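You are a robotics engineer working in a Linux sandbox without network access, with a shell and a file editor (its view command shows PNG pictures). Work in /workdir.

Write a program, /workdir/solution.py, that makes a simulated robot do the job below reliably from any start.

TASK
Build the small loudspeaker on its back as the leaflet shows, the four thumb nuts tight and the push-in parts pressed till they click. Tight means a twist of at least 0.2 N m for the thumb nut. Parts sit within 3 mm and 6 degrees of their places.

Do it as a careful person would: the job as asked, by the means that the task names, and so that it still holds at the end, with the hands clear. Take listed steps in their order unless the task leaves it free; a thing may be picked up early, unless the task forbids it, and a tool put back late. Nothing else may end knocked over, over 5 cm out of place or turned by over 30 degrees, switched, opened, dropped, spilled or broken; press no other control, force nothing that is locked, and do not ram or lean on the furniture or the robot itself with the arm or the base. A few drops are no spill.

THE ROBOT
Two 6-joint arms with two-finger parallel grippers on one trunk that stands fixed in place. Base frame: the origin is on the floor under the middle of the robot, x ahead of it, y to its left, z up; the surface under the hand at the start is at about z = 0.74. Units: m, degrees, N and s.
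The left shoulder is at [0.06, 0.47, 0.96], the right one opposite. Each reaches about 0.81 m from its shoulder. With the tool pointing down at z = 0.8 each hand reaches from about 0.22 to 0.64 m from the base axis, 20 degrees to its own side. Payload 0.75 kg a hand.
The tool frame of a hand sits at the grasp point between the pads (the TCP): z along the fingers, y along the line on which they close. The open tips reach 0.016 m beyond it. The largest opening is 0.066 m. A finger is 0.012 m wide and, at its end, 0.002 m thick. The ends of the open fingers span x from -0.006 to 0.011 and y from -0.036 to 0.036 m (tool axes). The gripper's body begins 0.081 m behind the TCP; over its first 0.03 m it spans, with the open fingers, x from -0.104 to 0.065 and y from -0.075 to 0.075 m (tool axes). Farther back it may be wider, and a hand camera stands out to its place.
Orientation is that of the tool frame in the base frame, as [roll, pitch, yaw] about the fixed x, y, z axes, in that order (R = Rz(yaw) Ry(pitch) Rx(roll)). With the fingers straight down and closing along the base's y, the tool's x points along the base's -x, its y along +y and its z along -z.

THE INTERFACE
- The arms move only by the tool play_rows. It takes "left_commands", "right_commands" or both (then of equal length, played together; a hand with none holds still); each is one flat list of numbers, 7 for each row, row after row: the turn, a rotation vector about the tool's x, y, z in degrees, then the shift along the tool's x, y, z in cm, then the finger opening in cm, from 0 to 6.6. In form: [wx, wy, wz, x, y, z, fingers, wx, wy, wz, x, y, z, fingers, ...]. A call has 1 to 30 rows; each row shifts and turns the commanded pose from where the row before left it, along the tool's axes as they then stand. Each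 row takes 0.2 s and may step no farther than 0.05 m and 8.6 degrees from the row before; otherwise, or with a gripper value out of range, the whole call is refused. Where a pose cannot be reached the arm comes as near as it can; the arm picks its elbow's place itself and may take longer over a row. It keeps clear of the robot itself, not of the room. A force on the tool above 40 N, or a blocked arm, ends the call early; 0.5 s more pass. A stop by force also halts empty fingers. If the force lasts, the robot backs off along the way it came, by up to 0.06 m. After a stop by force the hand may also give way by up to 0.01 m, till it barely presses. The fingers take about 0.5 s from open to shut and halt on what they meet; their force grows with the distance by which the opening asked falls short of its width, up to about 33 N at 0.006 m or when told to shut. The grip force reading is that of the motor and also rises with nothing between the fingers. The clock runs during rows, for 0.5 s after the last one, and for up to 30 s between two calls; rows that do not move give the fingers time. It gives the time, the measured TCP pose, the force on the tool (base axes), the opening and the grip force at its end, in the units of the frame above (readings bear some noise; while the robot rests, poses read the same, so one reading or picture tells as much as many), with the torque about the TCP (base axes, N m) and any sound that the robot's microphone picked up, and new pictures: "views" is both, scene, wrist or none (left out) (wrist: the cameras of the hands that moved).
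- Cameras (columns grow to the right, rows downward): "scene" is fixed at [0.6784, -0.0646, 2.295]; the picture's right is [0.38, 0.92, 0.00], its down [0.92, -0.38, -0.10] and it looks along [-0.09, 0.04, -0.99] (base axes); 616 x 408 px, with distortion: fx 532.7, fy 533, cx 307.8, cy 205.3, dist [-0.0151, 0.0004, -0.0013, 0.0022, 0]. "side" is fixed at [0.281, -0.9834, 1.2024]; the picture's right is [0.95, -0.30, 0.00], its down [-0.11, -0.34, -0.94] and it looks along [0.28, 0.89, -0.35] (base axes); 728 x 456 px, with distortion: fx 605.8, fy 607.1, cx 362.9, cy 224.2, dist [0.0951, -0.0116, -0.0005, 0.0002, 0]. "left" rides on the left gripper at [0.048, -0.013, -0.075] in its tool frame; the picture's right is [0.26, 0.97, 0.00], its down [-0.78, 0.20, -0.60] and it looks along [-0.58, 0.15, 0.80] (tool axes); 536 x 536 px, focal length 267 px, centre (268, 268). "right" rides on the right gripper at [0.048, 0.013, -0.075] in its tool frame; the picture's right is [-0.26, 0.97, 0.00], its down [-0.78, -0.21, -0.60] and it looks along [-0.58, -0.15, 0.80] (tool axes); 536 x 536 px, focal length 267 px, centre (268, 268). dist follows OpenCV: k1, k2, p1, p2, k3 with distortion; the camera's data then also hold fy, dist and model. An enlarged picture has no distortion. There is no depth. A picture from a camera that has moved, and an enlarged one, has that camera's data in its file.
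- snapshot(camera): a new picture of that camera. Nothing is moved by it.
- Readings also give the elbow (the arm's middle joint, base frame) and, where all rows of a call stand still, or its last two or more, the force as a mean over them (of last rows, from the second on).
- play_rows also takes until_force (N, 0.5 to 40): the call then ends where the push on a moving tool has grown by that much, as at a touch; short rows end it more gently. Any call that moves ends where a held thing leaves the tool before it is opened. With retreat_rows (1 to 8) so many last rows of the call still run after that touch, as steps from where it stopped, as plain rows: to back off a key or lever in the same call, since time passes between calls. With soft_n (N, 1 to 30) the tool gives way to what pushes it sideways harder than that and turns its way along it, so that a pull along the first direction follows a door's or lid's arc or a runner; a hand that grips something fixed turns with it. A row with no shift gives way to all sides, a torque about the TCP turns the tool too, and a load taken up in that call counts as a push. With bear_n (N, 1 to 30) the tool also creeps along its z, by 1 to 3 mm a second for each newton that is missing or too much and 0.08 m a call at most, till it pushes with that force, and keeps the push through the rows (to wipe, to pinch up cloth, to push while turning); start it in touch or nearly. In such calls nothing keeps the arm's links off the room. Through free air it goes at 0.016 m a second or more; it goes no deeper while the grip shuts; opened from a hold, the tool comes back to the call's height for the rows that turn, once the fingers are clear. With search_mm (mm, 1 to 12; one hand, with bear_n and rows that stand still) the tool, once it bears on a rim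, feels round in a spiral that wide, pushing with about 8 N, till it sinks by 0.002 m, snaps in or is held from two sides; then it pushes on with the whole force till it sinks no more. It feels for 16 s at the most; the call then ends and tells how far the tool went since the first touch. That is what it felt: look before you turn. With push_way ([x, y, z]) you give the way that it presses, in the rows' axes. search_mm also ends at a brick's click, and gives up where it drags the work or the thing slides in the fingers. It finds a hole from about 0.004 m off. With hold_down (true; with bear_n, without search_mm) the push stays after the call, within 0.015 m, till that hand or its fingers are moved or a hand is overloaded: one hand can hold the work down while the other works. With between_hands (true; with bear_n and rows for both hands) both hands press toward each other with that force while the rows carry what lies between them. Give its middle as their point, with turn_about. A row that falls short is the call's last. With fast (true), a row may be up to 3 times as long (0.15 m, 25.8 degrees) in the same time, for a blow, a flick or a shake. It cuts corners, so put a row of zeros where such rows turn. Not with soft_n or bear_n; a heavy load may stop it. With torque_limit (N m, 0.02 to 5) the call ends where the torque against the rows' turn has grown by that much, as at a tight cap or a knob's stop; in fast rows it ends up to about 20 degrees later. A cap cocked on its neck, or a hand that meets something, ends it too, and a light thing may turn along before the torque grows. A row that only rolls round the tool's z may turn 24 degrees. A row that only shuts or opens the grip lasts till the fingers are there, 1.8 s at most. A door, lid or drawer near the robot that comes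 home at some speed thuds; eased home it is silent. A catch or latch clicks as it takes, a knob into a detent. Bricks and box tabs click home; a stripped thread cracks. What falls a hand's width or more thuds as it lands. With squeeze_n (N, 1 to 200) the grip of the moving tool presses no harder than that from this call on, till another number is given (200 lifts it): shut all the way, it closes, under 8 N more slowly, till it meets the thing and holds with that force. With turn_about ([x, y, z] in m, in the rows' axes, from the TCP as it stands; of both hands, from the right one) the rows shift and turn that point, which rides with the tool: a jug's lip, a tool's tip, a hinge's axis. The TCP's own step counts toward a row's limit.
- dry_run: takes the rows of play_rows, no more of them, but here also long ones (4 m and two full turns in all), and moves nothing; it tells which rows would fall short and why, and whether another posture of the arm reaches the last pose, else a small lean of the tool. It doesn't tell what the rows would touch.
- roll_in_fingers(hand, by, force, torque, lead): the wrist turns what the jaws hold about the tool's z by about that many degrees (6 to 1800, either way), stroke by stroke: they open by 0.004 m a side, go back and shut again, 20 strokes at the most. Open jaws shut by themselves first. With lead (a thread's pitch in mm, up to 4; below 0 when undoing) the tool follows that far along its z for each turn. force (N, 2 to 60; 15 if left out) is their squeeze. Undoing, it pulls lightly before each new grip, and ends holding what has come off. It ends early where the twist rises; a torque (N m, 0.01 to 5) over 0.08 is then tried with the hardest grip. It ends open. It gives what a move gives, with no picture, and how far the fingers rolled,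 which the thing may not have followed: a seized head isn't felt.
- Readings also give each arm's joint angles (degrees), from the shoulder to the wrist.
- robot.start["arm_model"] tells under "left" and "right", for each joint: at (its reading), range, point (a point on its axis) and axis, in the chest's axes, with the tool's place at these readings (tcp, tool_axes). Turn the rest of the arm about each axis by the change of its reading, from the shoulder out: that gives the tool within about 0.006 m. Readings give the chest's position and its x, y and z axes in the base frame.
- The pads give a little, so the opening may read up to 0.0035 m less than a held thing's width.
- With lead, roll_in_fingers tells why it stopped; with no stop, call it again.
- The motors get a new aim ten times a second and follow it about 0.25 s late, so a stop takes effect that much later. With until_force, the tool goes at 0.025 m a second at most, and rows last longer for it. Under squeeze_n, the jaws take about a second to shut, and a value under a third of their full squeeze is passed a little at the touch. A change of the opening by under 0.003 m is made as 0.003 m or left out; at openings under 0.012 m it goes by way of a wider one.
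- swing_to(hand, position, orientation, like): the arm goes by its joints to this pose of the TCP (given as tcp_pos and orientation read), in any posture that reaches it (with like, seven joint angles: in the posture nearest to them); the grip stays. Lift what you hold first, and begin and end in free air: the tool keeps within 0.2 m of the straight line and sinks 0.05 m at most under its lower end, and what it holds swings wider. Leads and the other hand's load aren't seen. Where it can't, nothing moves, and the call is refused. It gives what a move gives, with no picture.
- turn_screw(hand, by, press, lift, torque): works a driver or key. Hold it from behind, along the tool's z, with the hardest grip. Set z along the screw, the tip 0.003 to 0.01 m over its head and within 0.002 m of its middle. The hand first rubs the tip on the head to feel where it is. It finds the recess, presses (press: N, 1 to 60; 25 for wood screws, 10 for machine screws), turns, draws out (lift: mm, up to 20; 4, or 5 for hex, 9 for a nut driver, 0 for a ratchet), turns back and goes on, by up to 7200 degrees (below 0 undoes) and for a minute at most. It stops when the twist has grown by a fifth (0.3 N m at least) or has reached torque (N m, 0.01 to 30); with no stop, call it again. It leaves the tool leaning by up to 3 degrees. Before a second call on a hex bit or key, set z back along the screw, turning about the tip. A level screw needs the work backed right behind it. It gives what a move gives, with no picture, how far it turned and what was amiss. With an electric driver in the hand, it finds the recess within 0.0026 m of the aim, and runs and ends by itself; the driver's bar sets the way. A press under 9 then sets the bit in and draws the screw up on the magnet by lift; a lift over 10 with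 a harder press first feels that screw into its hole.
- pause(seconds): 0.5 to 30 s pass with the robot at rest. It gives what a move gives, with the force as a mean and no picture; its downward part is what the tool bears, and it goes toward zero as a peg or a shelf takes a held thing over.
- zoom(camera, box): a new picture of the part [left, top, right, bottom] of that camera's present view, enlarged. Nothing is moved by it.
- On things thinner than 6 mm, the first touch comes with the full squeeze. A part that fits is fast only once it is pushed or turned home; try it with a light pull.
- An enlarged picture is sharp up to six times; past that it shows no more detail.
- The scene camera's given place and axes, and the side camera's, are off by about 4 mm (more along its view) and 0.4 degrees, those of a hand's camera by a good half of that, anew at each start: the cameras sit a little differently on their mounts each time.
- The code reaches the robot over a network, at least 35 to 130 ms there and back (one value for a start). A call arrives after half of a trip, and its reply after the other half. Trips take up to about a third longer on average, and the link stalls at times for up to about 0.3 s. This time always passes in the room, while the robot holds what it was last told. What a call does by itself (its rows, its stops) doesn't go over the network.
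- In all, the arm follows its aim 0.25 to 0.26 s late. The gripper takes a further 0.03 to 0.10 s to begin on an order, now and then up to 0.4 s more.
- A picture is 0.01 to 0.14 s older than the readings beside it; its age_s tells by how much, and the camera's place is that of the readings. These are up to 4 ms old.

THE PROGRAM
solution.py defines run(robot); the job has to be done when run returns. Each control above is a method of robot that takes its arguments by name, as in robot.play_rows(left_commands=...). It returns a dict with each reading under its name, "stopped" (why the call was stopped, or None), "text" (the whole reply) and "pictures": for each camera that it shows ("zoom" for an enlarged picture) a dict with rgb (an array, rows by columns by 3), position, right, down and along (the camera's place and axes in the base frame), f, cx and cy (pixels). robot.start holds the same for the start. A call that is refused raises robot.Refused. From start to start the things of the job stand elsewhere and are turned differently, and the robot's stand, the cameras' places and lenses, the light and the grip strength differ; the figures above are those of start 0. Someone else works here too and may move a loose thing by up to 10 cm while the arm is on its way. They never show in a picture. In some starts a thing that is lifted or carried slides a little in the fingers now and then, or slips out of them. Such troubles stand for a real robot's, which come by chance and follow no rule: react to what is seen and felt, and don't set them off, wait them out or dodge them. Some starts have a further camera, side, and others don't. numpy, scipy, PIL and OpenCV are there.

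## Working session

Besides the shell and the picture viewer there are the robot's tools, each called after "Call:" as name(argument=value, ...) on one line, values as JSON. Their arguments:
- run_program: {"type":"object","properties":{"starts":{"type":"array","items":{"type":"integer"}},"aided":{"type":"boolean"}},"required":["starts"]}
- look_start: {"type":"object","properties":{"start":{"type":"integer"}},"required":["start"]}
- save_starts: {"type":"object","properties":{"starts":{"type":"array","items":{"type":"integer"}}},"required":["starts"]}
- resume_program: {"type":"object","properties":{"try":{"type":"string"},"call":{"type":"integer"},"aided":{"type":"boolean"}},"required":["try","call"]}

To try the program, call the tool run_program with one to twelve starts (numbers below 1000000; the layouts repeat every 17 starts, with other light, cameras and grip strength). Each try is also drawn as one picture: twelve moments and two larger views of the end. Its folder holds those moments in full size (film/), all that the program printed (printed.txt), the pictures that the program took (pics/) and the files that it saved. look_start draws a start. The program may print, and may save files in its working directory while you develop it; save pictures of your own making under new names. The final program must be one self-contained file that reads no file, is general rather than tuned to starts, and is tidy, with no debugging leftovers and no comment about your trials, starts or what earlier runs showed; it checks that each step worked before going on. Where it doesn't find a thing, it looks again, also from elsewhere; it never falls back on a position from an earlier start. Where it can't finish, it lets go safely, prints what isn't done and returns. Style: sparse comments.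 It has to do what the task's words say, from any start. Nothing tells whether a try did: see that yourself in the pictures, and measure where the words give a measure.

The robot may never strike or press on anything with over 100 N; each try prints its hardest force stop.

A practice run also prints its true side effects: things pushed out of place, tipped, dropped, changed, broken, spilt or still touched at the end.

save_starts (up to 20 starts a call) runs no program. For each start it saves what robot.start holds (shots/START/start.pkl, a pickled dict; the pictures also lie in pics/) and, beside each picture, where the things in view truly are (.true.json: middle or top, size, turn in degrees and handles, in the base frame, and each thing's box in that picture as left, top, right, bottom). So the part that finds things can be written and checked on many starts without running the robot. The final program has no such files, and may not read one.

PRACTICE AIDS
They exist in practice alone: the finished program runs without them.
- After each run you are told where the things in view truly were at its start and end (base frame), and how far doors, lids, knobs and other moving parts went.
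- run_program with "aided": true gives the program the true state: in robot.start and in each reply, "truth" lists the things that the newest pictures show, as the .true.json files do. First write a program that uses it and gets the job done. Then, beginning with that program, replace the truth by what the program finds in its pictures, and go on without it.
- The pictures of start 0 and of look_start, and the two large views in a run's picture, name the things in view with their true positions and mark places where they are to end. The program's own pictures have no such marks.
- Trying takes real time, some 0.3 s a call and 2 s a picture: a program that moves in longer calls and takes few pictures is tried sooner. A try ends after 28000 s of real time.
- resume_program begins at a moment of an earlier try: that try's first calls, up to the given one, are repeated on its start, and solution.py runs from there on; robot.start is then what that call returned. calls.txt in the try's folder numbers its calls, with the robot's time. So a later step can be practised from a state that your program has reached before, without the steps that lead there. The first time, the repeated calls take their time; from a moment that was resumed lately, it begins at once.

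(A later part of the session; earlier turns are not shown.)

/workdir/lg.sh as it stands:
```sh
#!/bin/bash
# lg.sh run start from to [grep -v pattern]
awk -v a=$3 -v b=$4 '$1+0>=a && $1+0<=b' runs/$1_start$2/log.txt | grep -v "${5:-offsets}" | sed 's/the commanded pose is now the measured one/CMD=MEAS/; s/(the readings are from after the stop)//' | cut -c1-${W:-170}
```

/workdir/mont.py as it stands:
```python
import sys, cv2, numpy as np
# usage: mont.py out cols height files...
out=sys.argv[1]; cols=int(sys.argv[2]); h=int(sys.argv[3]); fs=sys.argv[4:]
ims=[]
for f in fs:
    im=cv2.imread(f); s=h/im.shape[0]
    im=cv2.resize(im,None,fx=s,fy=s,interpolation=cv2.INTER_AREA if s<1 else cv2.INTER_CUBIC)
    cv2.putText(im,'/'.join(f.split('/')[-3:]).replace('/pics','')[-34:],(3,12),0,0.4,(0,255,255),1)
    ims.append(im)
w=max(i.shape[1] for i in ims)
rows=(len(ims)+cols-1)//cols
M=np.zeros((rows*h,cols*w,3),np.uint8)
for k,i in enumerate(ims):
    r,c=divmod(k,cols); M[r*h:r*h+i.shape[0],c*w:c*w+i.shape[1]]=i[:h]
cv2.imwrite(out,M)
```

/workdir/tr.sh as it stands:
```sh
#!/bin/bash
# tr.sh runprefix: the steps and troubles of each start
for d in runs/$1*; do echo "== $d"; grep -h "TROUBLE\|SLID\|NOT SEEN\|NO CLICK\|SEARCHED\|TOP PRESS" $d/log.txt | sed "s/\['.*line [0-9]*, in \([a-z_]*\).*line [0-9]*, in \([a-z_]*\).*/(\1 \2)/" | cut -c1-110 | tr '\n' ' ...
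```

```bash
cd /workdir; ./tr.sh 021 | cut -c1-1500; grep -n "no way" runs/021_start3[569]/log.txt | cut -c1-330 | head -4; grep -n -i "refus\|no way" runs/021_start3[569]/calls.txt | cut -c1-400 | head
```

```text
== runs/021_start35
52 TROUBLE the left arm was stopped (sink play);224 TROUBLE it found no way there; nothing moved (call _answer);256 TROUBLE it found no way there; nothing moved (call _answer);288 TROUBLE it found no way there; nothing moved (call _answer);322 TROUBLE it found no way there; nothing moved (call _answer);
== runs/021_start36
48 TROUBLE the nut is not where it was (relay take);92 TROUBLE the cabinet is not where it was (move_cabinet view_work);133 TROUBLE it found no way there; nothing moved (call _answer);204 SEARCHED board 2.913;319 SEARCHED baffle -0.001;349 TROUBLE the nut slipped out of the fingers (send hear);404 TROUBLE the left arm was stopped (descend play);441 TROUBLE the left arm was stopped (descend play);477 TROUBLE the left arm was stopped (descend play);
== runs/021_start37
84 TROUBLE the cabinet is not where it was (move_cabinet view_work);151 TROUBLE the block is not where it was (install take);179 SLID;296 TROUBLE the nut slipped out of the fingers (send hear);346 TROUBLE the left arm was stopped (descend play);351 TROUBLE the left arm was stopped (sink play);383 TROUBLE the left arm was stopped (descend play);
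== runs/021_start38
194 SLID;221 TROUBLE the baffle slipped out of the fingers (send hear);258 SEARCHED baffle 13.928;261 TROUBLE the baffle does not go down into its place (install lay_in);393 TROUBLE the nut did not come tight (install screw_on);405 TROUBLE the cabinet is not to be seen (persist survey);414 TROUBLE the cabinet is not to be seen (persist survey);423 TROUBLE the cabinet is not to be seen (persist survey);
== runs/021_start39
108 TROUBLE the cabinet is not where it was (move_cabinet view_work);160 SEARCHED board -1.755;201 TROUBLE the block is not where it was (install take);257 TROUBLE it found no way there; nothing moved (call _answer);288 TROUBLE it found no way there; nothing moved (call _answer);352 SEARCHED baffle 1.172;375 TROUBLE the nut is not on its stud (install screw_on);414 TROUBLE the nut slipped out of the fingers (send hear);463 TROUBLE the left arm was stopped (descend play);495 SLID;498 TROUBLE the left arm was stopped (descend play);
== runs/021_start40
70 TROUBLE the cabinet is not where it was (move_cabinet view_work);175 SLID;205 TROUBLE the baffle is not where it was (install take);246 SEARCHED baffle 9.976;249 TROUBLE the baffle does not go down into its place (install lay_in);339 TROUBLE the nut is not on its stud (install screw_on);374 TROUBLE the nut slipped out of the fingers (send hear);441 TROUBLE the left arm was stopped (descend play);477 TROUBLE the left arm was stopped (descend play);
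== runs/021_start41
86 TROUBLE the cabinet is not where it was (move_cabinet view_work);190 SLID;324 TROUBLE the nut could not be brought within reach (persist install);354 TROUBLE the nut slipped out of the fingers (send hear);457 TROUBLE the nut could not be brought within reach (persist install);504 SLID;507 TROUBLE the left arm was stopped (descend play);
== runs/021_start43
184 LOAD NOT SEEN;185 TROUBLE the baffle slipped out of the fingers (send hear);212 TROUBLE the right arm was stopped (sink play);272 TROUBLE the baffle is not where it was (relay take);298 TROUBLE the baffle is not where it was (relay take);
== runs/021_start44
269 TROUBLE the nut slipped out of the fingers (send hear);290 SLID;295 TROUBLE the right arm was stopped (descend play);300 TROUBLE the right arm was stopped (sink play);334 TROUBLE the right arm was stopped (descend play);
== runs/021_start45
53 TROUBLE the cabinet is not where it was (move_cabinet view_work);198 SLID;220 LOAD NOT SEEN;221 TROUBLE the right arm was stopped (rise play);224 TROUBLE the right arm was stopped (rise play);225 TROUBLE the right arm was stopped (rise play);226 TROUBLE the right arm was stopped (rise play);
```

```bash
cd /workdir; W=200 ./lg.sh 021 35 212 226 "offsets\|fit "; head -3 runs/021_start35/calls.txt | cut -c1-300; sed -n 222,226p runs/021_start35/calls.txt | cut -c1-400; echo; W=200 ./lg.sh 021 36 124 134 "offsets\|fit "; sed -n 131,134p runs/021_start36/calls.txt | cut -c1-400;  W=200 ./lg.sh 021 39 250 258 "offsets\|fit "; sed -n 255,258p runs/021_start39/calls.txt | cut -c1-400
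```

```text
212 call l 290.1 [ 62.5 173.2 981.1] 49.6 [0.0, -11.8, 1.0] -0.04 0.2 stops so far: 1, the hardest at 42 N
213 call r 292.7 [552.9  -6.  810.4] 66.1 [-13.9, -15.7, 3.2] -0.18 -122.9 stops so far: 1, the hardest at 42 N
214 call r 294.6 [556.5  -4.6 795.9] 66.1 [1.4, 0.7, 2.9] -0.16 -121.5 stops so far: 1, the hardest at 42 N
214 descend miss [-1.9 -1.3 -1.8] [-0.3 0.6 0.2] lead [-0.1 -0.3 -0.1 -0.4 -0.4  0.1]
216 call r 296.9 [558.   -6.3 756.2] 66.1 [3.1, 5.5, 2.2] -0.17 -117.3 stops so far: 1, the hardest at 42 N
216 descend miss [-0.7 -0.1 -0.6] [-0.0 -0.2 0.3] lead [-0.2 -0.2 -0.6 -0.   0.  -0.1]
217 call r 298.9 [557.6  -6.8 755.6] 49.3 [2.4, 3.9, 4.0] -0.14 -117.3 stops so far: 1, the hardest at 42 N
217 GRIP block gap 49.3 width 49.4
218 call r 300.0 [554.2 -11.  768.2] 49.3 [12.1, 14.4, -8.2] 0.13 -120.5 stops so far: 1, the hardest at 42 N
219 call r 300.9 [553.7 -11.8 782.6] 49.3 [1.5, 2.2, -5.9] 0.15 -122.2 stops so far: 1, the hardest at 42 N
220 call r 301.7 [553.9 -11.9 784.6] 49.3 [3.4, 3.9, -6.5] 0.15 -122.3 stops so far: 1, the hardest at 42 N
221 hold block [-4.8  0.1 20.6] [ 0.621 -0.006 -0.784]
222 call r 303.2 [556.8  -8.6 841.2] 49.3 [-2.9, -2.3, -6.0] 0.11 -127.6 stops so far: 1, the hardest at 42 N
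223 call r 304.1 [556.9  -8.6 844.9] 49.3 [-2.2, -2.2, -6.2] 0.11 -127.8 stops so far: 1, the hardest at 42 N
224 TROUBLE it found no way there; nothing moved ['                                     ^^^^^^^^^^^^^^^^^^^^^^^^^^^^^^^^^^^^^^^^^^^^^^^^', '  File "solution.py", line 1699, in f', '    r = getattr(s.r
225 call r 305.3 [558.9  -9.4 873.4] 49.3 [-2.1, -2.4, -7.0] 0.07 -130.4 stops so far: 1, the hardest at 42 N
226 call r 306.3 [553.7  -5.2 808.2] 49.3 [3.8, 4.6, 3.5] -0.13 -126.7 stops so far: 1, the hardest at 42 N
1 2.1 s swing_to
2 4.1 s swing_to
3 4.2 s zoom
222 303.2 s play_rows
223 304.1 s play_rows
224 305.3 s play_rows
225 306.3 s swing_to
226 306.4 s snapshot

125 call l 167.8 [750.7 535.9 758.7] 49.3 [-11.6, -1.8, 5.4] -0.1 160.6
125 descend miss [-3.1 -1.2 -3.9] [-0.3 0.2 -0.0] lead [-0.1 -0.5 -0.5  0.1 -0.1 -0.1]
126 call l 170.0 [753.9 536.9 761.2] 49.3 [-8.3, -1.6, 3.9] -0.11 161.9
126 descend miss [0.2 -0.0 -1.3] [0.1 0.2 -0.0] lead [-0.1 -0.7 -0.2 -0.4 -0.3  0.2]
127 call l 171.4 [754.1 536.9 761.1] 30.2 [-0.1, 0.8, 4.1] -0.11 161.8
127 GRIP board gap 30.2 width 29.4
128 call l 172.4 [748.4 535.7 768.4] 30.2 [22.5, 4.2, -8.7] 0.06 163.7
129 call l 173.2 [749.4 535.4 792.6] 30.2 [22.8, 3.0, -7.8] 0.1 164.8
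130 hold board [-7.7 -0.1 19.1] [ 0.646  0.001 -0.764]
131 call l 175.2 [754.4 535.7 913.2] 30.2 [-2.6, 0.4, -8.5] 0.01 169.6
132 call l 176.0 [754.3 535.8 920. ] 30.2 [-2.1, -0.4, -7.8] 0.0 169.9
133 TROUBLE it found no way there; nothing moved ['                                     ^^^^^^^^^^^^^^^^^^^^^^^^^^^^^^^^^^^^^^^^^^^^^^^^', '  File "solution.py", line 1699, in f', '    r = getattr(s.r
134 call l 177.0 [755.2 536.6 978.3] 30.2 [-10.9, -3.4, -5.8] -0.04 171.2
131 175.2 s play_rows
132 176.0 s play_rows
133 177.0 s play_rows
134 178.4 s swing_to
250 call r 326.3 [ 651.5 -402.2  767.1] 60.0 [-9.3, 0.7, 3.1] 0.04 99.8
250 descend miss [-2.0 -0.1 -1.1] [-0.0 0.2 -0.1] lead [-0.2 -0.  -1.2  0.   0.4 -0.1]
251 call r 327.8 [ 652.4 -403.   767. ] 43.2 [-27.5, -0.7, 3.4] -0.12 99.5
251 GRIP baffle gap 43.2 width 44.2
252 call r 329.2 [ 640.5 -404.6  785.2] 43.2 [29.7, 1.6, -8.7] -0.04 100.1
253 call r 330.0 [ 638.5 -404.6  795.3] 43.2 [10.2, 0.4, -9.8] -0.06 100.4
254 hold baffle [  3.6 -17.1  14.4] [ 0.002 -0.007 -1.   ]
255 call r 330.9 [ 636.6 -405.   797.9] 43.2 [-1.0, -0.5, -10.1] -0.05 100.5
256 call r 331.7 [ 636.3 -405.   801.1] 43.2 [-1.4, -0.2, -10.9] -0.05 100.6
257 TROUBLE it found no way there; nothing moved ['                                     ^^^^^^^^^^^^^^^^^^^^^^^^^^^^^^^^^^^^^^^^^^^^^^^^', '  File "solution.py", line 1699, in f', '    r = getattr(s.r
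258 call r 333.0 [ 637.5 -408.6  831.8] 43.2 [-1.3, 0.8, -10.3] -0.03 100.8
255 330.9 s play_rows
256 331.7 s play_rows
257 333.0 s play_rows
258 333.9 s swing_to
```

```bash
cd /workdir; for p in "36 92" "37 84" "39 108" "40 70" "41 86" "45 53"; do set -- $p; echo "== $1"; W=150 ./lg.sh 021 $1 $(($2-14)) $(($2+16)) "offsets\|cand \|descend\|found [^c]" | grep -v "call [lr]" ; done
```

```text
== 36
79 CABINET miss [-259.848  -73.404   -0.004] -1.245
79 HAUL left [-0.124  0.     0.056] 0.0 11
84 fit 17 cabinet q 0.81 n 433 [-1.7 0.4 0.5] [-0.1 0.1 -0.2]
86 GRIP cabinet gap 11.8 width 11.6
92 fit 18 cabinet q 0.3 n 628 [32.3 8.4 0.5] [-0.0 -0.1 13.9]
92 fit 19 cabinet q 0.54 n 605 [37.0 8.1 1.0] [-0.1 -0.1 16.2]
106 fit 20 cabinet q 0.25 n 708 [32.7 6.4 -0.0] [-0.0 0.0 13.7]
106 fit 21 cabinet q 0.26 n 708 [33.7 7.0 -0.0] [-0.0 0.0 13.7]
106 found cabinet [0.358 0.069 0.74 ] [-0.001 -0.001  1.   ] 1.17
106 fit 22 cabinet q 0.91 n 715 [-0.1 -0.1 -1.0] [0.1 -0.2 0.0]
106 SITE [0.295 0.06  0.74 ] -90.0
106 CABINET miss [-63.195  -8.961   0.275] -18.971
106 HAUL right [0.124 0.    0.056] 0.0 11
== 37
73 fit 18 cabinet q 0.9 n 551 [0.2 0.1 -0.2] [-0.2 -0.0 -0.0]
76 GRIP cabinet gap 11.9 width 11.6
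84 fit 19 cabinet q 0.14 n 611 [-15.1 3.1 -0.0] [-0.0 -0.0 -12.2]
84 fit 20 cabinet q 0.12 n 593 [-14.9 -1.0 0.0] [-0.0 -0.0 -10.0]
94 fit 21 cabinet q 0.13 n 732 [0.7 31.4 0.1] [-0.0 0.0 -13.0]
94 fit 22 cabinet q 0.15 n 737 [0.3 36.1 0.0] [-0.0 0.0 -14.2]
94 found cabinet [0.322 0.094 0.74 ] [-0.001  0.002  1.   ] 1.25
94 fit 23 cabinet q 0.96 n 855 [0.0 0.1 -0.7] [-0.2 -0.2 -0.0]
94 SITE [0.295 0.05  0.74 ] -90.0
94 CABINET miss [-26.832 -44.362   0.173] 27.03
94 HAUL right [0.124 0.    0.056] 0.0 11
98 fit 24 cabinet q 0.79 n 395 [0.1 -0.2 1.5] [0.2 -0.0 -0.1]
100 GRIP cabinet gap 11.9 width 11.6
== 39
99 fit 21 cabinet q 0.76 n 517 [-0.5 0.1 0.6] [-0.0 -0.0 0.1]
101 GRIP cabinet gap 11.7 width 11.6
108 fit 22 cabinet q 0.54 n 635 [20.3 -8.9 -1.2] [0.1 -0.0 16.4]
108 fit 23 cabinet q 0.34 n 659 [16.2 4.4 -0.8] [-0.0 -0.0 16.2]
121 fit 24 cabinet q 0.97 n 916 [23.9 -21.7 0.2] [-0.2 0.2 16.3]
121 SITE [0.295 0.05  0.74 ] -90.0
121 CABINET miss [-42.432  53.76    0.068] -15.899
121 HAUL left [-0.124  0.     0.056] 0.0 11
== 40
56 CABINET miss [-202.184   53.309    0.022] -88.419
56 HAUL left [-0.07   0.074  0.056] 0.0 11
61 fit 15 cabinet q 0.86 n 502 [-0.8 -0.4 0.7] [-0.0 0.0 -0.0]
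63 GRIP cabinet gap 11.9 width 11.6
70 fit 16 cabinet q 0.16 n 586 [7.1 -18.5 -0.1] [-0.0 0.0 9.2]
70 fit 17 cabinet q 0.18 n 595 [8.1 -18.5 -0.2] [-0.0 0.0 9.8]
83 fit 18 cabinet q 0.19 n 845 [16.2 -26.7 -0.2] [-0.0 0.0 13.5]
83 fit 19 cabinet q 0.19 n 841 [16.5 -26.4 -0.1] [-0.0 0.0 13.7]
83 found cabinet [0.347 0.014 0.74 ] [-0.003  0.001  1.   ] 1.2
83 fit 20 cabinet q 0.95 n 733 [0.1 0.0 -0.0] [-0.1 -0.3 0.0]
83 SITE [0.295 0.05  0.74 ] -90.0
83 CABINET miss [-51.826  36.077  -0.019] -22.15
83 HAUL right [0.124 0.    0.056] 0.0 11
== 41
73 CABINET miss [-259.235   10.586    0.032] 100.361
73 HAUL right [0.07  0.074 0.056] 10.0 11
77 fit 18 cabinet q 0.76 n 438 [-1.2 -0.4 0.9] [0.2 -0.2 0.2]
79 GRIP cabinet gap 11.9 width 11.6
86 fit 19 cabinet q 0.51 n 646 [16.4 4.1 0.7] [-0.3 -0.1 -13.7]
86 fit 20 cabinet q 0.51 n 647 [16.4 4.1 0.7] [-0.3 -0.1 -13.7]
99 fit 21 cabinet q 0.92 n 721 [19.6 18.9 0.4] [-0.0 0.2 -13.8]
99 SITE [0.333 0.049 0.74 ] -103.683
99 CABINET miss [0. 0. 0.] 0.0
99 CHECKPOINT board
99 RELAY board left tilt 35.0 pen 0.0 [0.646 0.19  0.74 ] [0.485 0.25  0.74 ] [-0.  0.  1.]
== 45
40 fit 11 cabinet q 0.93 n 858 [0.1 0.1 -0.2] [-0.2 0.2 0.0]
40 CHECKPOINT surveyed
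40 SITE [0.295 0.05  0.74 ] -90.0
40 CABINET miss [-135.445    0.778    0.053] -38.266
40 HAUL left [-0.07   0.074  0.056] 0.0 11
44 fit 12 cabinet q 0.85 n 511 [-0.6 0.6 0.6] [-0.0 0.1 -0.1]
46 GRIP cabinet gap 11.8 width 11.6
53 fit 13 cabinet q 0.53 n 612 [15.6 -6.6 0.4] [-0.0 -0.0 16.2]
53 fit 14 cabinet q 0.53 n 612 [15.6 -6.6 0.4] [-0.0 -0.0 16.2]
66 fit 15 cabinet q 0.31 n 654 [14.0 -17.2 -0.0] [-0.0 -0.0 13.3]
66 fit 16 cabinet q 0.95 n 698 [19.1 -18.1 -0.5] [-0.2 0.4 16.3]
66 SITE [0.295 0.05  0.74 ] -90.0
66 CABINET miss [-40.609  17.479   0.216] -16.035
66 HAUL right [0.124 0.    0.056] 0.0 11
```

```bash
cd /workdir; W=150 ./lg.sh 021 38 397 423 "offsets\|descend\|call [lr]"; python3 mont.py /tmp/m.png 1 620 runs/021_start38/survey_405.png
```

```text
405 fit 147 baffle q 0.06 n 534 [0.3 -0.0 0.0] [0.0 0.0 0.0]
405 fit 148 baffle q 0.3 n 491 [8.1 -17.2 -0.1] [0.0 0.0 -5.3]
405 cand baffle [0.321 0.035] [np.float64(0.83), np.float64(0.7)]
405 cand baffle [ 0.272 -0.002] [np.float64(0.62), np.float64(0.56)]
405 cand baffle [ 0.766 -0.653] [np.float64(0.57), np.float64(0.56)]
405 cand baffle [ 0.375 -0.008] [np.float64(0.59), np.float64(0.52)]
414 fit 149 baffle q 0.06 n 534 [0.4 -0.0 0.1] [0.0 0.0 0.0]
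414 fit 150 baffle q 0.3 n 491 [8.0 -17.2 -0.1] [0.0 0.0 -5.4]
414 cand baffle [0.321 0.035] [np.float64(0.83), np.float64(0.7)]
414 cand baffle [ 0.272 -0.003] [np.float64(0.62), np.float64(0.55)]
414 cand baffle [ 0.766 -0.654] [np.float64(0.57), np.float64(0.56)]
414 cand baffle [ 0.374 -0.008] [np.float64(0.59), np.float64(0.52)]
423 fit 151 baffle q 0.06 n 532 [0.1 -0.0 0.0] [0.0 0.0 0.0]
423 fit 152 baffle q 0.31 n 491 [8.1 -17.2 -0.1] [0.0 0.0 -5.3]
423 cand baffle [0.321 0.035] [np.float64(0.83), np.float64(0.7)]
423 cand baffle [ 0.272 -0.003] [np.float64(0.62), np.float64(0.56)]
423 cand baffle [ 0.765 -0.653] [np.float64(0.57), np.float64(0.56)]
423 cand baffle [ 0.375 -0.008] [np.float64(0.59), np.float64(0.52)]
423 CHECKPOINT end
```

View /tmp/m.png

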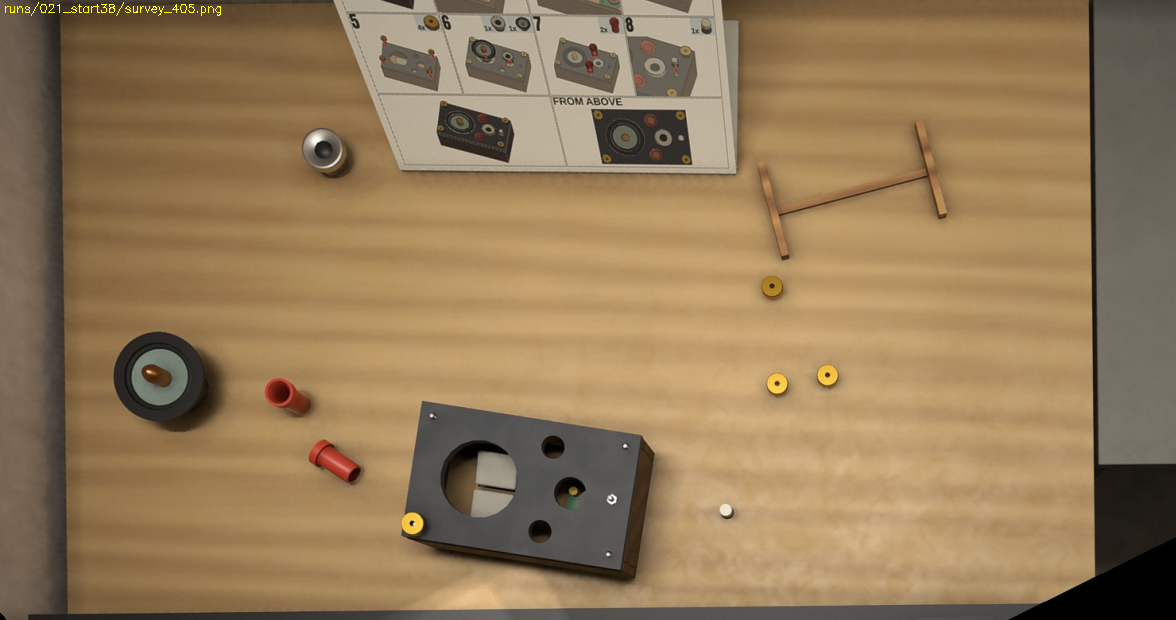

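```bash
cd /workdir; W=170 ./lg.sh 021 38 212 262 "offsets\|cand \|found [^b]"
```

```text
212 fit 76 cabinet q 0.76 n 472 [0.5 0.0 0.2] [0.1 -0.2 0.0]
212 fit 77 block q 0.75 n 125 [0.7 -1.2 -0.8] [-0.6 -4.4 0.1]
212 SEATED block 0.754 [0.7 -1.2 -0.8] [-0.6 -4.4 0.1]
212 TRUTH block [0.331, 0.104, 0.765] 86.0 9 [0.75, 0.78]
212 TRUTH cabinet [0.302, 0.057, 0.785] -94.0 0 [0.74, 0.831]
212 CHECKPOINT baffle
212 INSTALL baffle right [ 0.614 -0.57   0.743]
213 call r 268.6 [  62.5 -188.   983.3] 59.6 [-0.2, 2.8, 0.9] -0.03 1.3
214 call l 269.4 [322.  102.6 811.7] 65.6 [-0.2, 0.5, -7.0] 0.02 -132.8
215 call l 271.9 [ 51.6 170.9 981.5] 65.6 [0.7, -10.1, 0.3] 0.0 -3.6
216 call r 274.6 [ 588.2 -562.4  819.7] 59.6 [-17.2, 3.5, 1.4] -0.03 -64.6
217 call r 276.3 [ 592.1 -564.4  800.6] 59.6 [4.2, 0.5, 3.9] -0.01 -64.6
217 descend miss [-1.7 0.3 -1.5] [0.0 0.2 0.0] lead [-0.1 -0.4  0.1 -0.2 -0.2 -0.1]
218 fit 78 baffle q 0.93 n 484 [2.9 0.9 -2.1] [0.1 0.1 0.0]
219 call r 278.6 [ 596.6 -563.7  758.1] 59.6 [4.2, -0.9, 3.6] -0.06 -64.4
219 descend miss [-0.2 0.3 1.4] [0.1 -0.0 -0.2] lead [-0.1 -0.2 -0.  -0.2 -0.3 -0.3]
220 call r 280.1 [ 596.9 -563.9  757.3] 43.2 [9.3, -1.0, 9.3] 0.05 -64.6
220 GRIP baffle gap 43.2 width 44.2
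221 call r 282.1 [ 587.  -563.3  786.8] 0.0 [-9.3, 1.3, -0.4] 0.0 -64.7 stopped in row 4 (right hand): the held thing left the tool; CMD=MEAS
221 TROUBLE the baffle slipped out of the fingers ['  File "solution.py", line 634, in play', '    if self.send(rows[first:first + 30]):', '       ~~~~~~~~~^^^^^^^^^^^^^^
222 call r 283.5 [ 587.6 -563.7  786.7] 12.0 [10.0, -0.8, -0.2] -0.01 -64.7
223 call r 284.6 [ 580.5 -562.3  817.4] 12.0 [-2.7, -0.3, -6.1] 0.03 -64.7
224 call r 287.3 [  64.  -186.1  981.1] 12.0 [1.2, 11.8, 2.7] 0.04 1.3
233 fit 79 cabinet q 0.89 n 821 [0.2 1.5 -0.0] [-0.1 0.2 -0.0]
233 found baffle [ 0.606 -0.568  0.744] [-0.001 -0.     1.   ] 1.29
233 INSTALL baffle right [ 0.606 -0.568  0.744]
234 call r 298.1 [  62.7 -187.2  980.5] 60.0 [0.4, 0.3, 0.6] -0.02 1.5
235 call r 300.8 [ 580.4 -561.2  820.2] 60.0 [-18.2, 3.8, 1.6] -0.03 -64.8
236 call r 302.5 [ 585.6 -563.9  802.9] 60.0 [5.2, -0.8, 4.1] -0.04 -65.2
236 descend miss [0.6 -0.7 0.4] [0.1 -0.1 0.3] lead [-0.  -0.2  0.1 -0.3 -0.3  0. ]
237 fit 80 baffle q 0.94 n 477 [1.6 1.3 -2.2] [0.1 0.2 -0.0]
238 call r 304.8 [ 585.3 -562.   756.6] 59.6 [4.1, 0.2, 4.7] -0.04 -64.4
238 descend miss [-1.3 0.1 -0.5] [-0.3 0.1 -0.0] lead [-0.1 -0.1 -0.3 -0.  -0.1 -0.2]
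239 call r 306.3 [ 585.5 -562.2  756.3] 43.2 [14.2, -1.9, 9.1] -0.04 -64.3
239 GRIP baffle gap 43.2 width 44.2
240 call r 307.8 [ 573.8 -560.5  780.2] 43.2 [-3.1, 1.5, -9.9] 0.04 -64.5
241 call r 308.6 [ 574.7 -560.8  785.3] 43.2 [-1.9, -0.3, -10.3] 0.06 -64.5
242 fit 81 baffle q 0.88 n 329 [-0.2 -0.4 -0.3] [0.3 -0.4 0.1]
242 hold baffle [  2.1 -17.2  15.1] [ 0.011  0.    -1.   ]
243 call r 309.6 [ 574.8 -560.9  787.4] 43.2 [-1.5, 0.3, -9.9] 0.01 -64.5
244 call r 311.8 [304.6  33.2 908.3] 43.2 [-10.9, -22.2, -7.6] 0.0 -109.7
245 fit 82 baffle q 0.76 n 327 [0.4 -0.0 -4.0] [0.1 0.4 -0.0]
245 hold baffle [  2.  -17.2  18.8] [ 0.01  -0.003 -1.   ]
245 fit 83 cabinet q 0.7 n 133 [0.4 0.2 -0.7] [-0.2 -0.1 -0.1]
245 ALIGN baffle 0 [1.8 -0.2 53.7] [-0.5 0.5 -0.4]
245 TRUTH baffle [0.304, 0.056, 0.902] -95.0 1 [0.888, 0.915]
246 call r 314.7 [304.3  36.8 861.2] 43.2 [1.1, 4.9, 2.6] -0.06 -109.9
246 descend miss [1.0 2.4 6.7] [0.8 -0.2 0.1] lead [-0.1  0.3  0.3 -0.2 -0.2 -0.1]
247 fit 84 baffle q 0.69 n 332 [0.4 0.1 -4.1] [0.1 0.4 -0.0]
247 fit 85 baffle q 0.72 n 335 [0.3 0.1 -4.3] [0.2 0.5 -0.0]
247 hold baffle [  2.  -17.2  18.9] [ 0.01  -0.002 -1.   ]
247 fit 86 cabinet q 0.54 n 87 [0.2 -0.0 -0.8] [-0.0 -0.0 0.1]
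247 fit 87 cabinet q 0.57 n 90 [-2.2 -0.2 -0.6] [0.0 0.0 0.7]
247 ALIGN baffle 1 [2.1 4.0 7.1] [0.9 -0.1 -0.0]
247 TRUTH baffle [0.304, 0.06, 0.855] -94.0 1 [0.84, 0.87]
248 call r 318.8 [303.5  34.8 853. ] 43.2 [2.1, 3.9, 1.9] -0.04 -109.5
248 descend miss [0.2 0.4 -1.7] [-0.2 0.0 -0.2] lead [-0.1  0.   0.5 -0.1 -0.3 -0.3]
249 fit 88 baffle q 0.65 n 332 [0.4 0.0 -4.2] [-0.0 0.4 -0.1]
249 fit 89 baffle q 0.66 n 332 [0.3 0.0 -4.4] [0.1 0.5 -0.0]
249 hold baffle [  2.  -17.2  19. ] [ 0.009 -0.004 -1.   ]
249 fit 90 cabinet q 0.63 n 64 [0.5 0.1 -0.9] [-0.0 0.0 0.1]
249 ALIGN baffle 2 [1.1 1.4 -1.1] [-0.3 -0.1 -0.4]
249 TRUTH baffle [0.303, 0.058, 0.846] -94.0 1 [0.834, 0.859]
250 call r 322.2 [302.7  32.5 848. ] 43.2 [4.7, 9.5, 0.5] -0.01 -110.2
250 descend miss [-1.0 -1.6 -6.4] [-0.6 0.4 0.1] lead [-0.1 -0.2  0.4 -0.2 -0.3 -0.2]
251 fit 91 baffle q 0.68 n 333 [0.3 -0.0 -4.2] [0.0 0.3 -0.0]
251 fit 92 baffle q 0.69 n 334 [0.3 0.0 -4.4] [0.1 0.5 -0.0]
251 hold baffle [  2.  -17.2  19. ] [ 0.009 -0.004 -1.   ]
251 fit 93 cabinet q 0.75 n 49 [0.5 0.1 -1.0] [-0.0 -0.0 0.0]
251 ALIGN baffle 3 [-0.3 -0.7 -6.2] [-0.4 0.5 0.1]
251 TRUTH baffle [0.302, 0.056, 0.841] -94.0 1 [0.828, 0.855]
252 call r 325.8 [303.7  33.7 849.8] 43.2 [3.9, 7.5, 1.7] -0.12 -109.9
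252 descend miss [-0.1 -0.5 -4.2] [-0.3 0.1 -0.2] lead [-0.1 -0.4  0.4 -0.2 -0.3 -0.3]
253 fit 94 baffle q 0.64 n 332 [0.4 -0.0 -4.2] [-0.1 -0.1 -0.1]
253 fit 95 baffle q 0.66 n 333 [0.3 -0.0 -4.4] [-0.0 0.1 -0.1]
253 hold baffle [  2.  -17.2  19. ] [ 0.002 -0.005 -1.   ]
253 fit 96 cabinet q 0.53 n 64 [-0.1 -1.1 -0.8] [-0.2 -0.0 -0.0]
253 fit 97 cabinet q 0.54 n 64 [0.2 -1.4 -0.6] [-0.1 -0.0 -0.3]
253 ALIGN baffle 4 [0.8 0.5 -4.2] [-0.4 -0.3 -0.2]
253 TRUTH baffle [0.303, 0.057, 0.843] -94.0 0 [0.831, 0.855]
254 call r 329.9 [303.4  33.7 851.2] 43.2 [4.3, 10.6, 1.0] -0.05 -110.2
254 descend miss [-0.5 -0.5 -2.9] [-0.3 0.2 -0.1] lead [-0.1 -0.5  0.4 -0.2 -0.3 -0.3]
255 fit 98 baffle q 0.65 n 332 [0.4 -0.0 -4.2] [-0.1 -0.2 -0.1]
255 fit 99 baffle q 0.65 n 332 [0.3 0.0 -4.4] [-0.0 -0.1 -0.1]
255 hold baffle [  2.  -17.2  19. ] [-0.001 -0.005 -1.   ]
255 fit 100 cabinet q 0.55 n 66 [-0.0 -1.1 -0.8] [-0.2 0.0 -0.0]
255 fit 101 cabinet q 0.5 n 65 [0.1 -1.3 -0.6] [-0.1 -0.0 -0.2]
255 ALIGN baffle 5 [0.5 0.7 -2.9] [-0.2 0.1 -0.1]
255 TRUTH baffle [0.303, 0.057, 0.844] -94.0 1 [0.831, 0.857]
256 call r 333.5 [305.   35.1 849. ] 43.2 [2.2, 4.1, 15.0] -0.05 -110.2
256 ENTERED baffle 20.173 rim 19.0
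257 call r 345.4 [304.7  31.6 842.7] 43.6 [-3.7, -8.1, -2.1] -0.01 -111.0 the right tool went since the first touch: [-0.0003, -0.0031, -0.0063] stopped in row 2 (right h
258 call r 346.2 [304.7  31.6 842.7] 43.6 [5.2, 9.7, 4.6] -0.06 -111.0
258 SEARCHED baffle 13.928
259 call r 347.7 [305.   31.7 842.2] 43.6 [-0.8, 1.4, 18.6] -0.1 -111.0
259 SUNK baffle 13.633
260 call r 349.9 [304.9  31.6 842.2] 43.6 [-6.7, -11.5, 11.9] -0.08 -111.0
261 call r 350.6 [304.8  31.7 842.1] 43.6 [1.8, 4.7, 5.0] 0.0 -111.0
261 BORE 13.533
261 TROUBLE the baffle does not go down into its place ['Traceback (most recent call last):', '  File "solution.py", line 1630, in persist', '    return step(*args)', '  
262 call r 352.1 [301.5  28.8 865.2] 43.6 [-3.0, -3.9, -8.0] 0.02 -111.0
```

```bash
cd /workdir; grep -h "^257 call" runs/021_start38/log.txt; W=190 ./lg.sh 021 43 172 214 "offsets\|cand \|found [^b]"; echo; W=190 ./lg.sh 021 45 208 226 "offsets\|cand \|found [^b]"
```

```text
257 call r 345.4 [304.7  31.6 842.7] 43.6 [-3.7, -8.1, -2.1] -0.01 -111.0 the right tool went since the first touch: [-0.0003, -0.0031, -0.0063] stopped in row 2 (right hand): it sank and bears again, or is held from two sides; the commanded pose is now the measured one
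172 call l 222.1 [280.9  -4.5 799.8] 65.5 [-0.4, 1.3, -6.1] -0.03 66.1
173 fit 80 cabinet q 0.84 n 426 [-0.2 0.5 0.5] [-0.1 0.3 0.1]
173 fit 81 block q 0.88 n 148 [-0.2 1.0 -0.2] [1.2 4.4 -0.3]
173 SEATED block 0.883 [-0.2 1.0 -0.2] [1.2 4.4 -0.3]
173 TRUTH block [0.282, -0.011, 0.765] 92.0 9 [0.75, 0.78]
173 TRUTH cabinet [0.304, 0.039, 0.785] 93.0 0 [0.74, 0.831]
173 CHECKPOINT baffle
173 RELAY baffle right tilt -28.0 pen 0.0 [ 0.693 -0.465  0.748] [ 0.38 -0.2   0.74] [0. 0. 1.]
174 call r 223.7 [  62.  -174.4  985.2] 60.1 [0.4, 4.8, 4.2] -0.01 0.7
175 call l 224.5 [280.9  -5.4 823.1] 65.5 [-0.9, 1.5, -6.7] 0.0 66.1
176 call l 226.3 [ 61.2 176.6 983.5] 65.5 [1.1, -11.8, 0.0] 0.05 -1.9
177 call r 228.8 [ 696.6 -439.7  820.6] 60.1 [-14.8, -2.1, 3.1] -0.14 39.7
178 call r 230.5 [ 701.4 -440.1  802.6] 60.1 [-1.4, -0.4, 4.7] -0.13 41.2
178 descend miss [-1.3 -0.2 -2.7] [-0.1 0.4 0.3] lead [-0.1 -0.4 -0.1 -0.2 -0.2  0.1]
179 fit 82 baffle q 0.86 n 377 [-3.9 2.7 6.8] [-0.5 1.1 -0.5]
180 call r 232.9 [ 698.7 -436.4  771. ] 60.1 [0.5, 0.0, 3.9] -0.16 44.3
180 descend miss [-0.5 0.3 -0.7] [-0.0 0.0 0.1] lead [-0.1 -0.4 -0.3 -0.1 -0.1  0.1]
181 call r 234.4 [ 698.8 -436.8  770.8] 44.6 [-6.9, -0.5, 5.9] -0.13 44.5
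181 GRIP baffle gap 44.6 width 44.2
182 call r 235.8 [ 687.8 -438.2  782.8] 43.6 [0.9, -0.1, -9.2] 0.1 40.6
183 call r 236.7 [ 688.9 -438.1  800.3] 43.6 [0.6, -0.1, -10.6] 0.11 39.4
184 fit 83 baffle q 0.17 n 303 [0.3 -0.1 1.0] [-1.3 -1.3 -0.3]
184 fit 84 baffle q 0.17 n 326 [0.1 -0.8 0.9] [-1.3 -2.0 3.9]
184 LOAD NOT SEEN
185 call r 239.2 [ 694.3 -437.7  847.9] 0.0 [-2.9, -0.8, 0.1] 0.08 36.9 stopped in row 3 (right hand): the held thing left the tool; CMD=MEAS
185 TROUBLE the baffle slipped out of the fingers ['  File "solution.py", line 634, in play', '    if self.send(rows[first:first + 30]):', '       ~~~~~~~~~^^^^^^^^^^^^^^^^^^^^^^^^', '  File
186 call r 240.2 [ 694.3 -437.7  847.9] 11.9 [-3.1, -0.4, -0.6] 0.1 36.9
187 call r 241.1 [ 691.4 -438.2  873.7] 11.9 [1.1, -0.4, -5.5] 0.1 34.3
188 call r 241.9 [ 691.8 -438.2  878.6] 11.9 [9.3, 1.2, -5.0] 0.05 34.0
189 call r 244.3 [  63.7 -172.4  981.3] 11.9 [-0.4, 10.5, -0.1] 0.02 1.2
198 fit 85 cabinet q 0.87 n 766 [0.0 0.1 -0.0] [-0.1 0.2 0.1]
198 found baffle [ 0.673 -0.462  0.749] [-0.014  0.051  0.999] 1.33
198 RELAY baffle right tilt -20.0 pen 0.0 [ 0.673 -0.462  0.749] [ 0.335 -0.305  0.74 ] [-0.  0.  1.]
199 call r 254.6 [  62.6 -174.4  981.1] 60.5 [-0.4, 6.4, -0.9] 0.03 1.1
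200 call r 257.1 [ 678.9 -439.8  821.2] 60.5 [-15.6, -2.4, 3.0] -0.06 36.1
201 call r 258.9 [ 685.1 -439.6  806.2] 60.5 [-0.6, 0.3, 3.9] -0.11 37.2
201 descend miss [0.0 0.0 0.7] [0.1 0.1 -0.1] lead [-0.1 -0.4 -0.1 -0.3 -0.3  0.1]
202 fit 86 baffle q 0.83 n 393 [-3.4 2.0 5.9] [-0.5 1.1 -0.5]
203 call r 261.2 [ 682.9 -436.8  771.6] 60.5 [2.4, 0.8, 3.8] -0.13 39.0
203 descend miss [0.8 0.4 0.6] [-0.0 -0.1 0.1] lead [-0.1 -0.4  0.1 -0.3 -0.4  0.2]
204 call r 262.6 [ 682.9 -437.1  771.2] 43.2 [-4.9, 0.3, 4.9] -0.02 39.1
204 GRIP baffle gap 43.2 width 44.2
205 call r 264.0 [ 671.8 -438.7  784.8] 43.2 [1.2, 1.1, -10.7] 0.08 37.2
206 call r 265.0 [ 672.4 -439.   801.6] 43.2 [2.1, 0.6, -10.0] 0.07 36.5
207 fit 87 baffle q 0.87 n 303 [-0.3 -0.0 0.3] [-0.2 -1.2 0.7]
207 hold baffle [  5.8 -17.4  14.7] [-0.324 -0.005 -0.946]
208 call r 266.4 [ 674.8 -438.4  837.3] 43.2 [1.5, 0.9, -10.5] 0.09 34.8
209 call r 269.6 [ 336.5 -323.8  831.4] 43.2 [11.0, 3.6, -7.1] -0.06 -157.4
210 fit 88 baffle q 0.73 n 300 [0.7 -0.0 0.1] [0.1 1.5 -0.1]
210 fit 89 baffle q 0.72 n 300 [0.8 -0.0 0.2] [0.1 1.5 -0.1]
210 hold baffle [  6.3 -17.2  14.6] [-0.319 -0.    -0.948]
211 call r 272.6 [ 341.4 -321.2  768.8] 43.2 [1.8, 1.3, 2.2] 0.06 -160.2
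211 descend miss [4.2 0.3 3.8] [0.3 -0.8 -0.4] lead [ 0.1  0.1  0.3 -0.2 -0.3  0.1]
212 call r 274.4 [ 341.8 -321.8  766.7] 43.6 [0.6, 0.2, 4.9] 0.02 -159.9 stops so far: 1, the hardest at 42 N stopped in row 7 (right hand): the force on the tool passed its limit at 42 N ; 
212 TROUBLE the right arm was stopped ['  File "solution.py", line 1408, in put_down', '    arm.sink(0.015 + max(0, arm.pose[2, 3] - T[2, 3] - 0.012) + 0.002 * arm.weight)', '    ~~~~~~~~^^^
213 call r 275.8 [ 337.1 -323.9  814.9] 43.6 [-0.1, -0.3, -9.5] -0.06 -158.6 stops so far: 1, the hardest at 42 N
214 call r 277.1 [ 337.  -323.4  850.4] 43.6 [-0.2, -0.2, -10.4] -0.03 -157.7 stops so far: 1, the hardest at 42 N

208 call l 271.7 [ 62.8 181.4 983.1] 65.7 [0.8, -10.5, 1.0] -0.05 0.8
209 call r 274.0 [ 717.4 -331.   826.9] 59.8 [-24.8, -4.7, 2.5] 0.0 -12.5
210 call r 275.8 [ 720.7 -332.6  807.3] 59.8 [-10.8, -1.9, 3.9] -0.03 -13.3
210 descend miss [-2.8 -1.5 -6.3] [-0.4 0.8 0.2] lead [-0.1 -0.5 -0.2 -0.1 -0.5  0.1]
211 fit 78 baffle q 0.83 n 449 [-5.1 -5.0 0.5] [-0.4 0.6 -0.1]
212 call r 278.1 [ 716.6 -336.4  769.1] 59.8 [-23.1, -4.0, 5.2] -0.01 -14.0
212 descend miss [-2.2 -0.3 -1.7] [-0.1 0.4 0.0] lead [-0.1 -0.3 -0.6 -0.1 -0.5  0.1]
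213 call r 280.3 [ 720.7 -334.9  771.9] 59.8 [-11.1, -0.8, 4.0] 0.02 -13.4
213 descend miss [2.0 1.1 1.0] [0.2 -0.4 -0.4] lead [-0.1 -0.5 -0.3 -0.  -0.3 -0.4]
214 call r 282.4 [ 718.1 -334.7  769.6] 59.8 [-2.0, 1.0, 2.5] 0.0 -13.9
214 descend miss [-0.7 1.3 -1.3] [-0.1 -0.1 0.1] lead [-0.3 -0.4 -0.7  0.1  0.  -0.4]
215 call r 283.9 [ 718.5 -335.2  770. ] 45.0 [-8.3, -0.7, 4.1] 0.0 -14.4
215 GRIP baffle gap 45.0 width 44.2
216 call r 285.4 [ 709.2 -338.   775.1] 44.6 [5.7, 1.1, -11.1] -0.02 -13.6
217 call r 286.3 [ 704.6 -339.   780.5] 44.3 [11.3, 1.6, -16.3] -0.06 -13.2
218 call r 287.3 [ 701.7 -339.6  783.9] 44.3 [23.2, 4.6, -20.5] -0.02 -12.9
219 call r 288.2 [ 704.3 -339.5  798.9] 44.3 [24.9, 4.6, -19.5] -0.02 -12.6
220 fit 79 baffle q 0.13 n 338 [0.0 0.0 0.1] [0.7 -1.0 -0.4]
220 fit 80 baffle q 0.19 n 355 [3.3 0.5 -0.0] [-0.9 -2.8 5.9]
220 LOAD NOT SEEN
221 call r 289.8 [ 703.1 -339.2  796.1] 44.3 [14.9, 3.7, -1.1] -0.01 -12.5 stops so far: 1, the hardest at 40 N stopped in row 2 (right hand): the force on the tool passed its limit at 40 N 
221 TROUBLE the right arm was stopped ['  File "solution.py", line 1245, in travel', '    arm.rise(start[2, 3] - here[2, 3] - 0.008)', '    ~~~~~~~~^^^^^^^^^^^^^^^^^^^^^^^^^^^^^^^^^^', '  Fi
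222 call r 291.1 [ 690.  -342.2  807.3] 44.3 [11.7, 2.3, -15.5] 0.0 -12.0 stops so far: 1, the hardest at 40 N
223 call r 292.1 [ 687.4 -342.7  814.1] 44.3 [22.5, 3.8, -17.2] -0.03 -11.7 stops so far: 1, the hardest at 40 N
224 call r 293.1 [ 685.1 -343.   813.3] 44.3 [11.0, 2.4, -0.5] 0.04 -11.7 stops so far: 2, the hardest at 40 N stopped in row 1 (right hand): the force on the tool passed its limit at 40 N ;
224 TROUBLE the right arm was stopped ['  File "solution.py", line 1429, in clear_hands', '    arm.rise(0.03)', '    ~~~~~~~~^^^^^^', '  File "solution.py", line 673, in rise', '    self.pla
225 call r 294.4 [ 671.5 -345.   805.6] 44.3 [-23.3, -3.3, -1.1] 0.03 -11.6 stops so far: 3, the hardest at 40 N stopped in row 4 (right hand): the force on the tool passed its limit at 40 N
225 TROUBLE the right arm was stopped ['  File "solution.py", line 1429, in clear_hands', '    arm.rise(0.03)', '    ~~~~~~~~^^^^^^', '  File "solution.py", line 673, in rise', '    self.pla
226 call r 295.8 [ 662.5 -346.6  804.6] 44.3 [3.9, 1.7, -0.9] -0.01 -11.6 stops so far: 4, the hardest at 40 N stopped in row 4 (right hand): the force on the tool passed its limit at 40 N ;
226 TROUBLE the right arm was stopped ['  File "solution.py", line 1429, in clear_hands', '    arm.rise(0.03)', '    ~~~~~~~~^^^^^^', '  File "solution.py", line 673, in rise', '    self.pla
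226 CHECKPOINT end
```

```bash
cd /workdir; python3 crop.py runs/021_start43 4 400 179 184 202 207 && cp /tmp/m.png /tmp/a.png; python3 crop.py runs/021_start45 4 400 211 220 && python3 - <<'E'
import cv2,numpy as np
a=cv2.imread('/tmp/a.png'); b=cv2.imread('/tmp/m.png'); cv2.imwrite('/tmp/m.png',np.vstack([a,b]))
E
ls runs/021_start45/film runs/021_start45/pics | head -30
```

```text
runs/021_start45/film:
00_0s.png
01_23s.png
02_52s.png
03_69s.png
04_97s.png
05_115s.png
06_137s.png
07_165s.png
08_198s.png
09_235s.png
10_276s.png
11_310s.png

runs/021_start45/pics:
000_left.json
000_left.png
000_right.json
000_right.png
000_scene.json
000_scene.png
000_side.json
000_side.png
003_zoom.json
003_zoom.png
004_zoom.json
004_zoom.png
005_zoom.json
005_zoom.png
006_zoom.json
```

View /tmp/m.png

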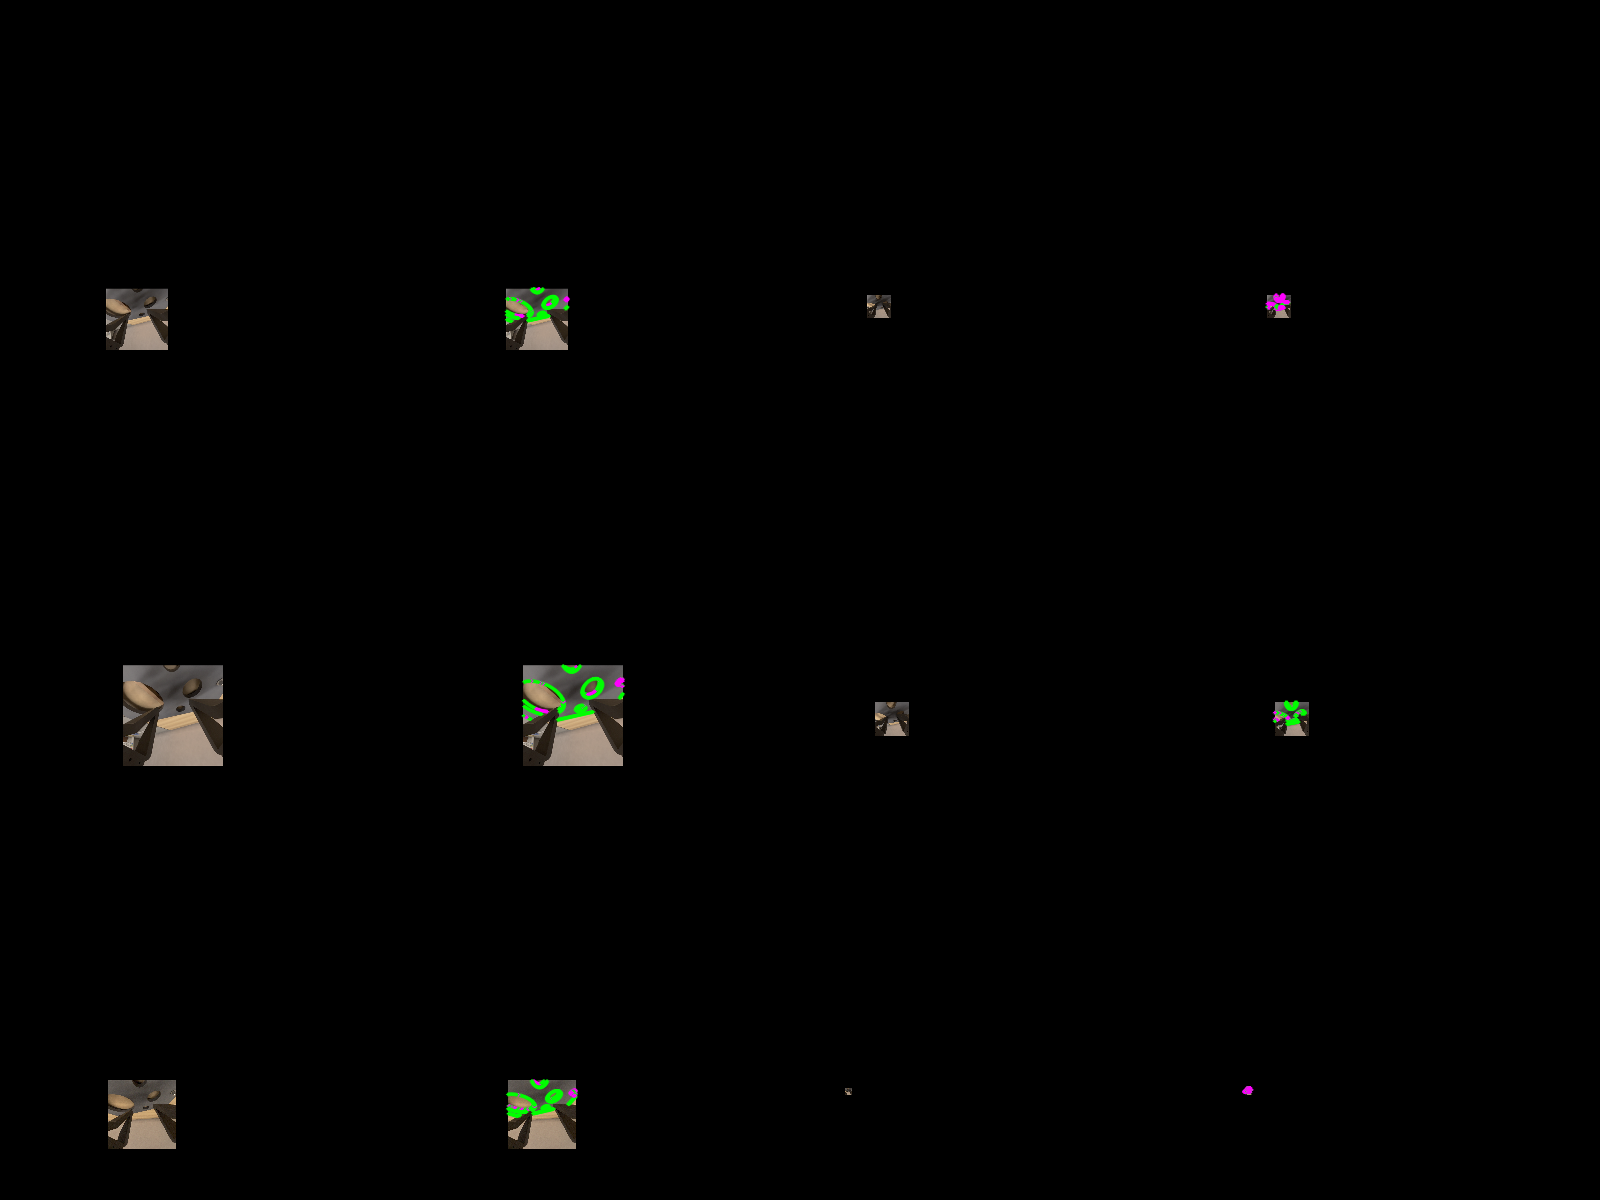

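```bash
cd /workdir; sed -i 's/uv=v.project(apply(F\[.pose.\],CLOUDS\[F\[.kind.\]\]))\[0\]; c0=(uv.min(0)+uv.max(0))\/2; w=np.ptp(uv,axis=0).max()\*.6/uv=np.clip(v.project(apply(F["pose"],CLOUDS[F["kind"]]))[0],0,v.size); c0=(uv.min(0)+uv.max(0))\/2; w=min(np.ptp(uv,axis=0).max()*.7,268)/' crop.py; python3 crop.py runs/021_start43 4 380 179 184 && cp /tmp/m.png /tmp/a.png; python3 crop.py runs/021_start45 4 380 211 220 && python3 - <<'E'
import cv2,numpy as np
a=cv2.imread('/tmp/a.png'); b=cv2.imread('/tmp/m.png'); c=cv2.imread('/workdir/runs/021_start45/film/11_310s.png'); c=cv2.resize(c,(760,int(c.shape[0]*760/c.shape[1])))
d=cv2.imread('/workdir/runs/021_start45/film/10_276s.png'); d=cv2.resize(d,(760,c.shape[0]))
cv2.imwrite('/tmp/m.png',np.vstack([a,b,np.hstack([d,c])]))
E
```

```text
(no output)
```

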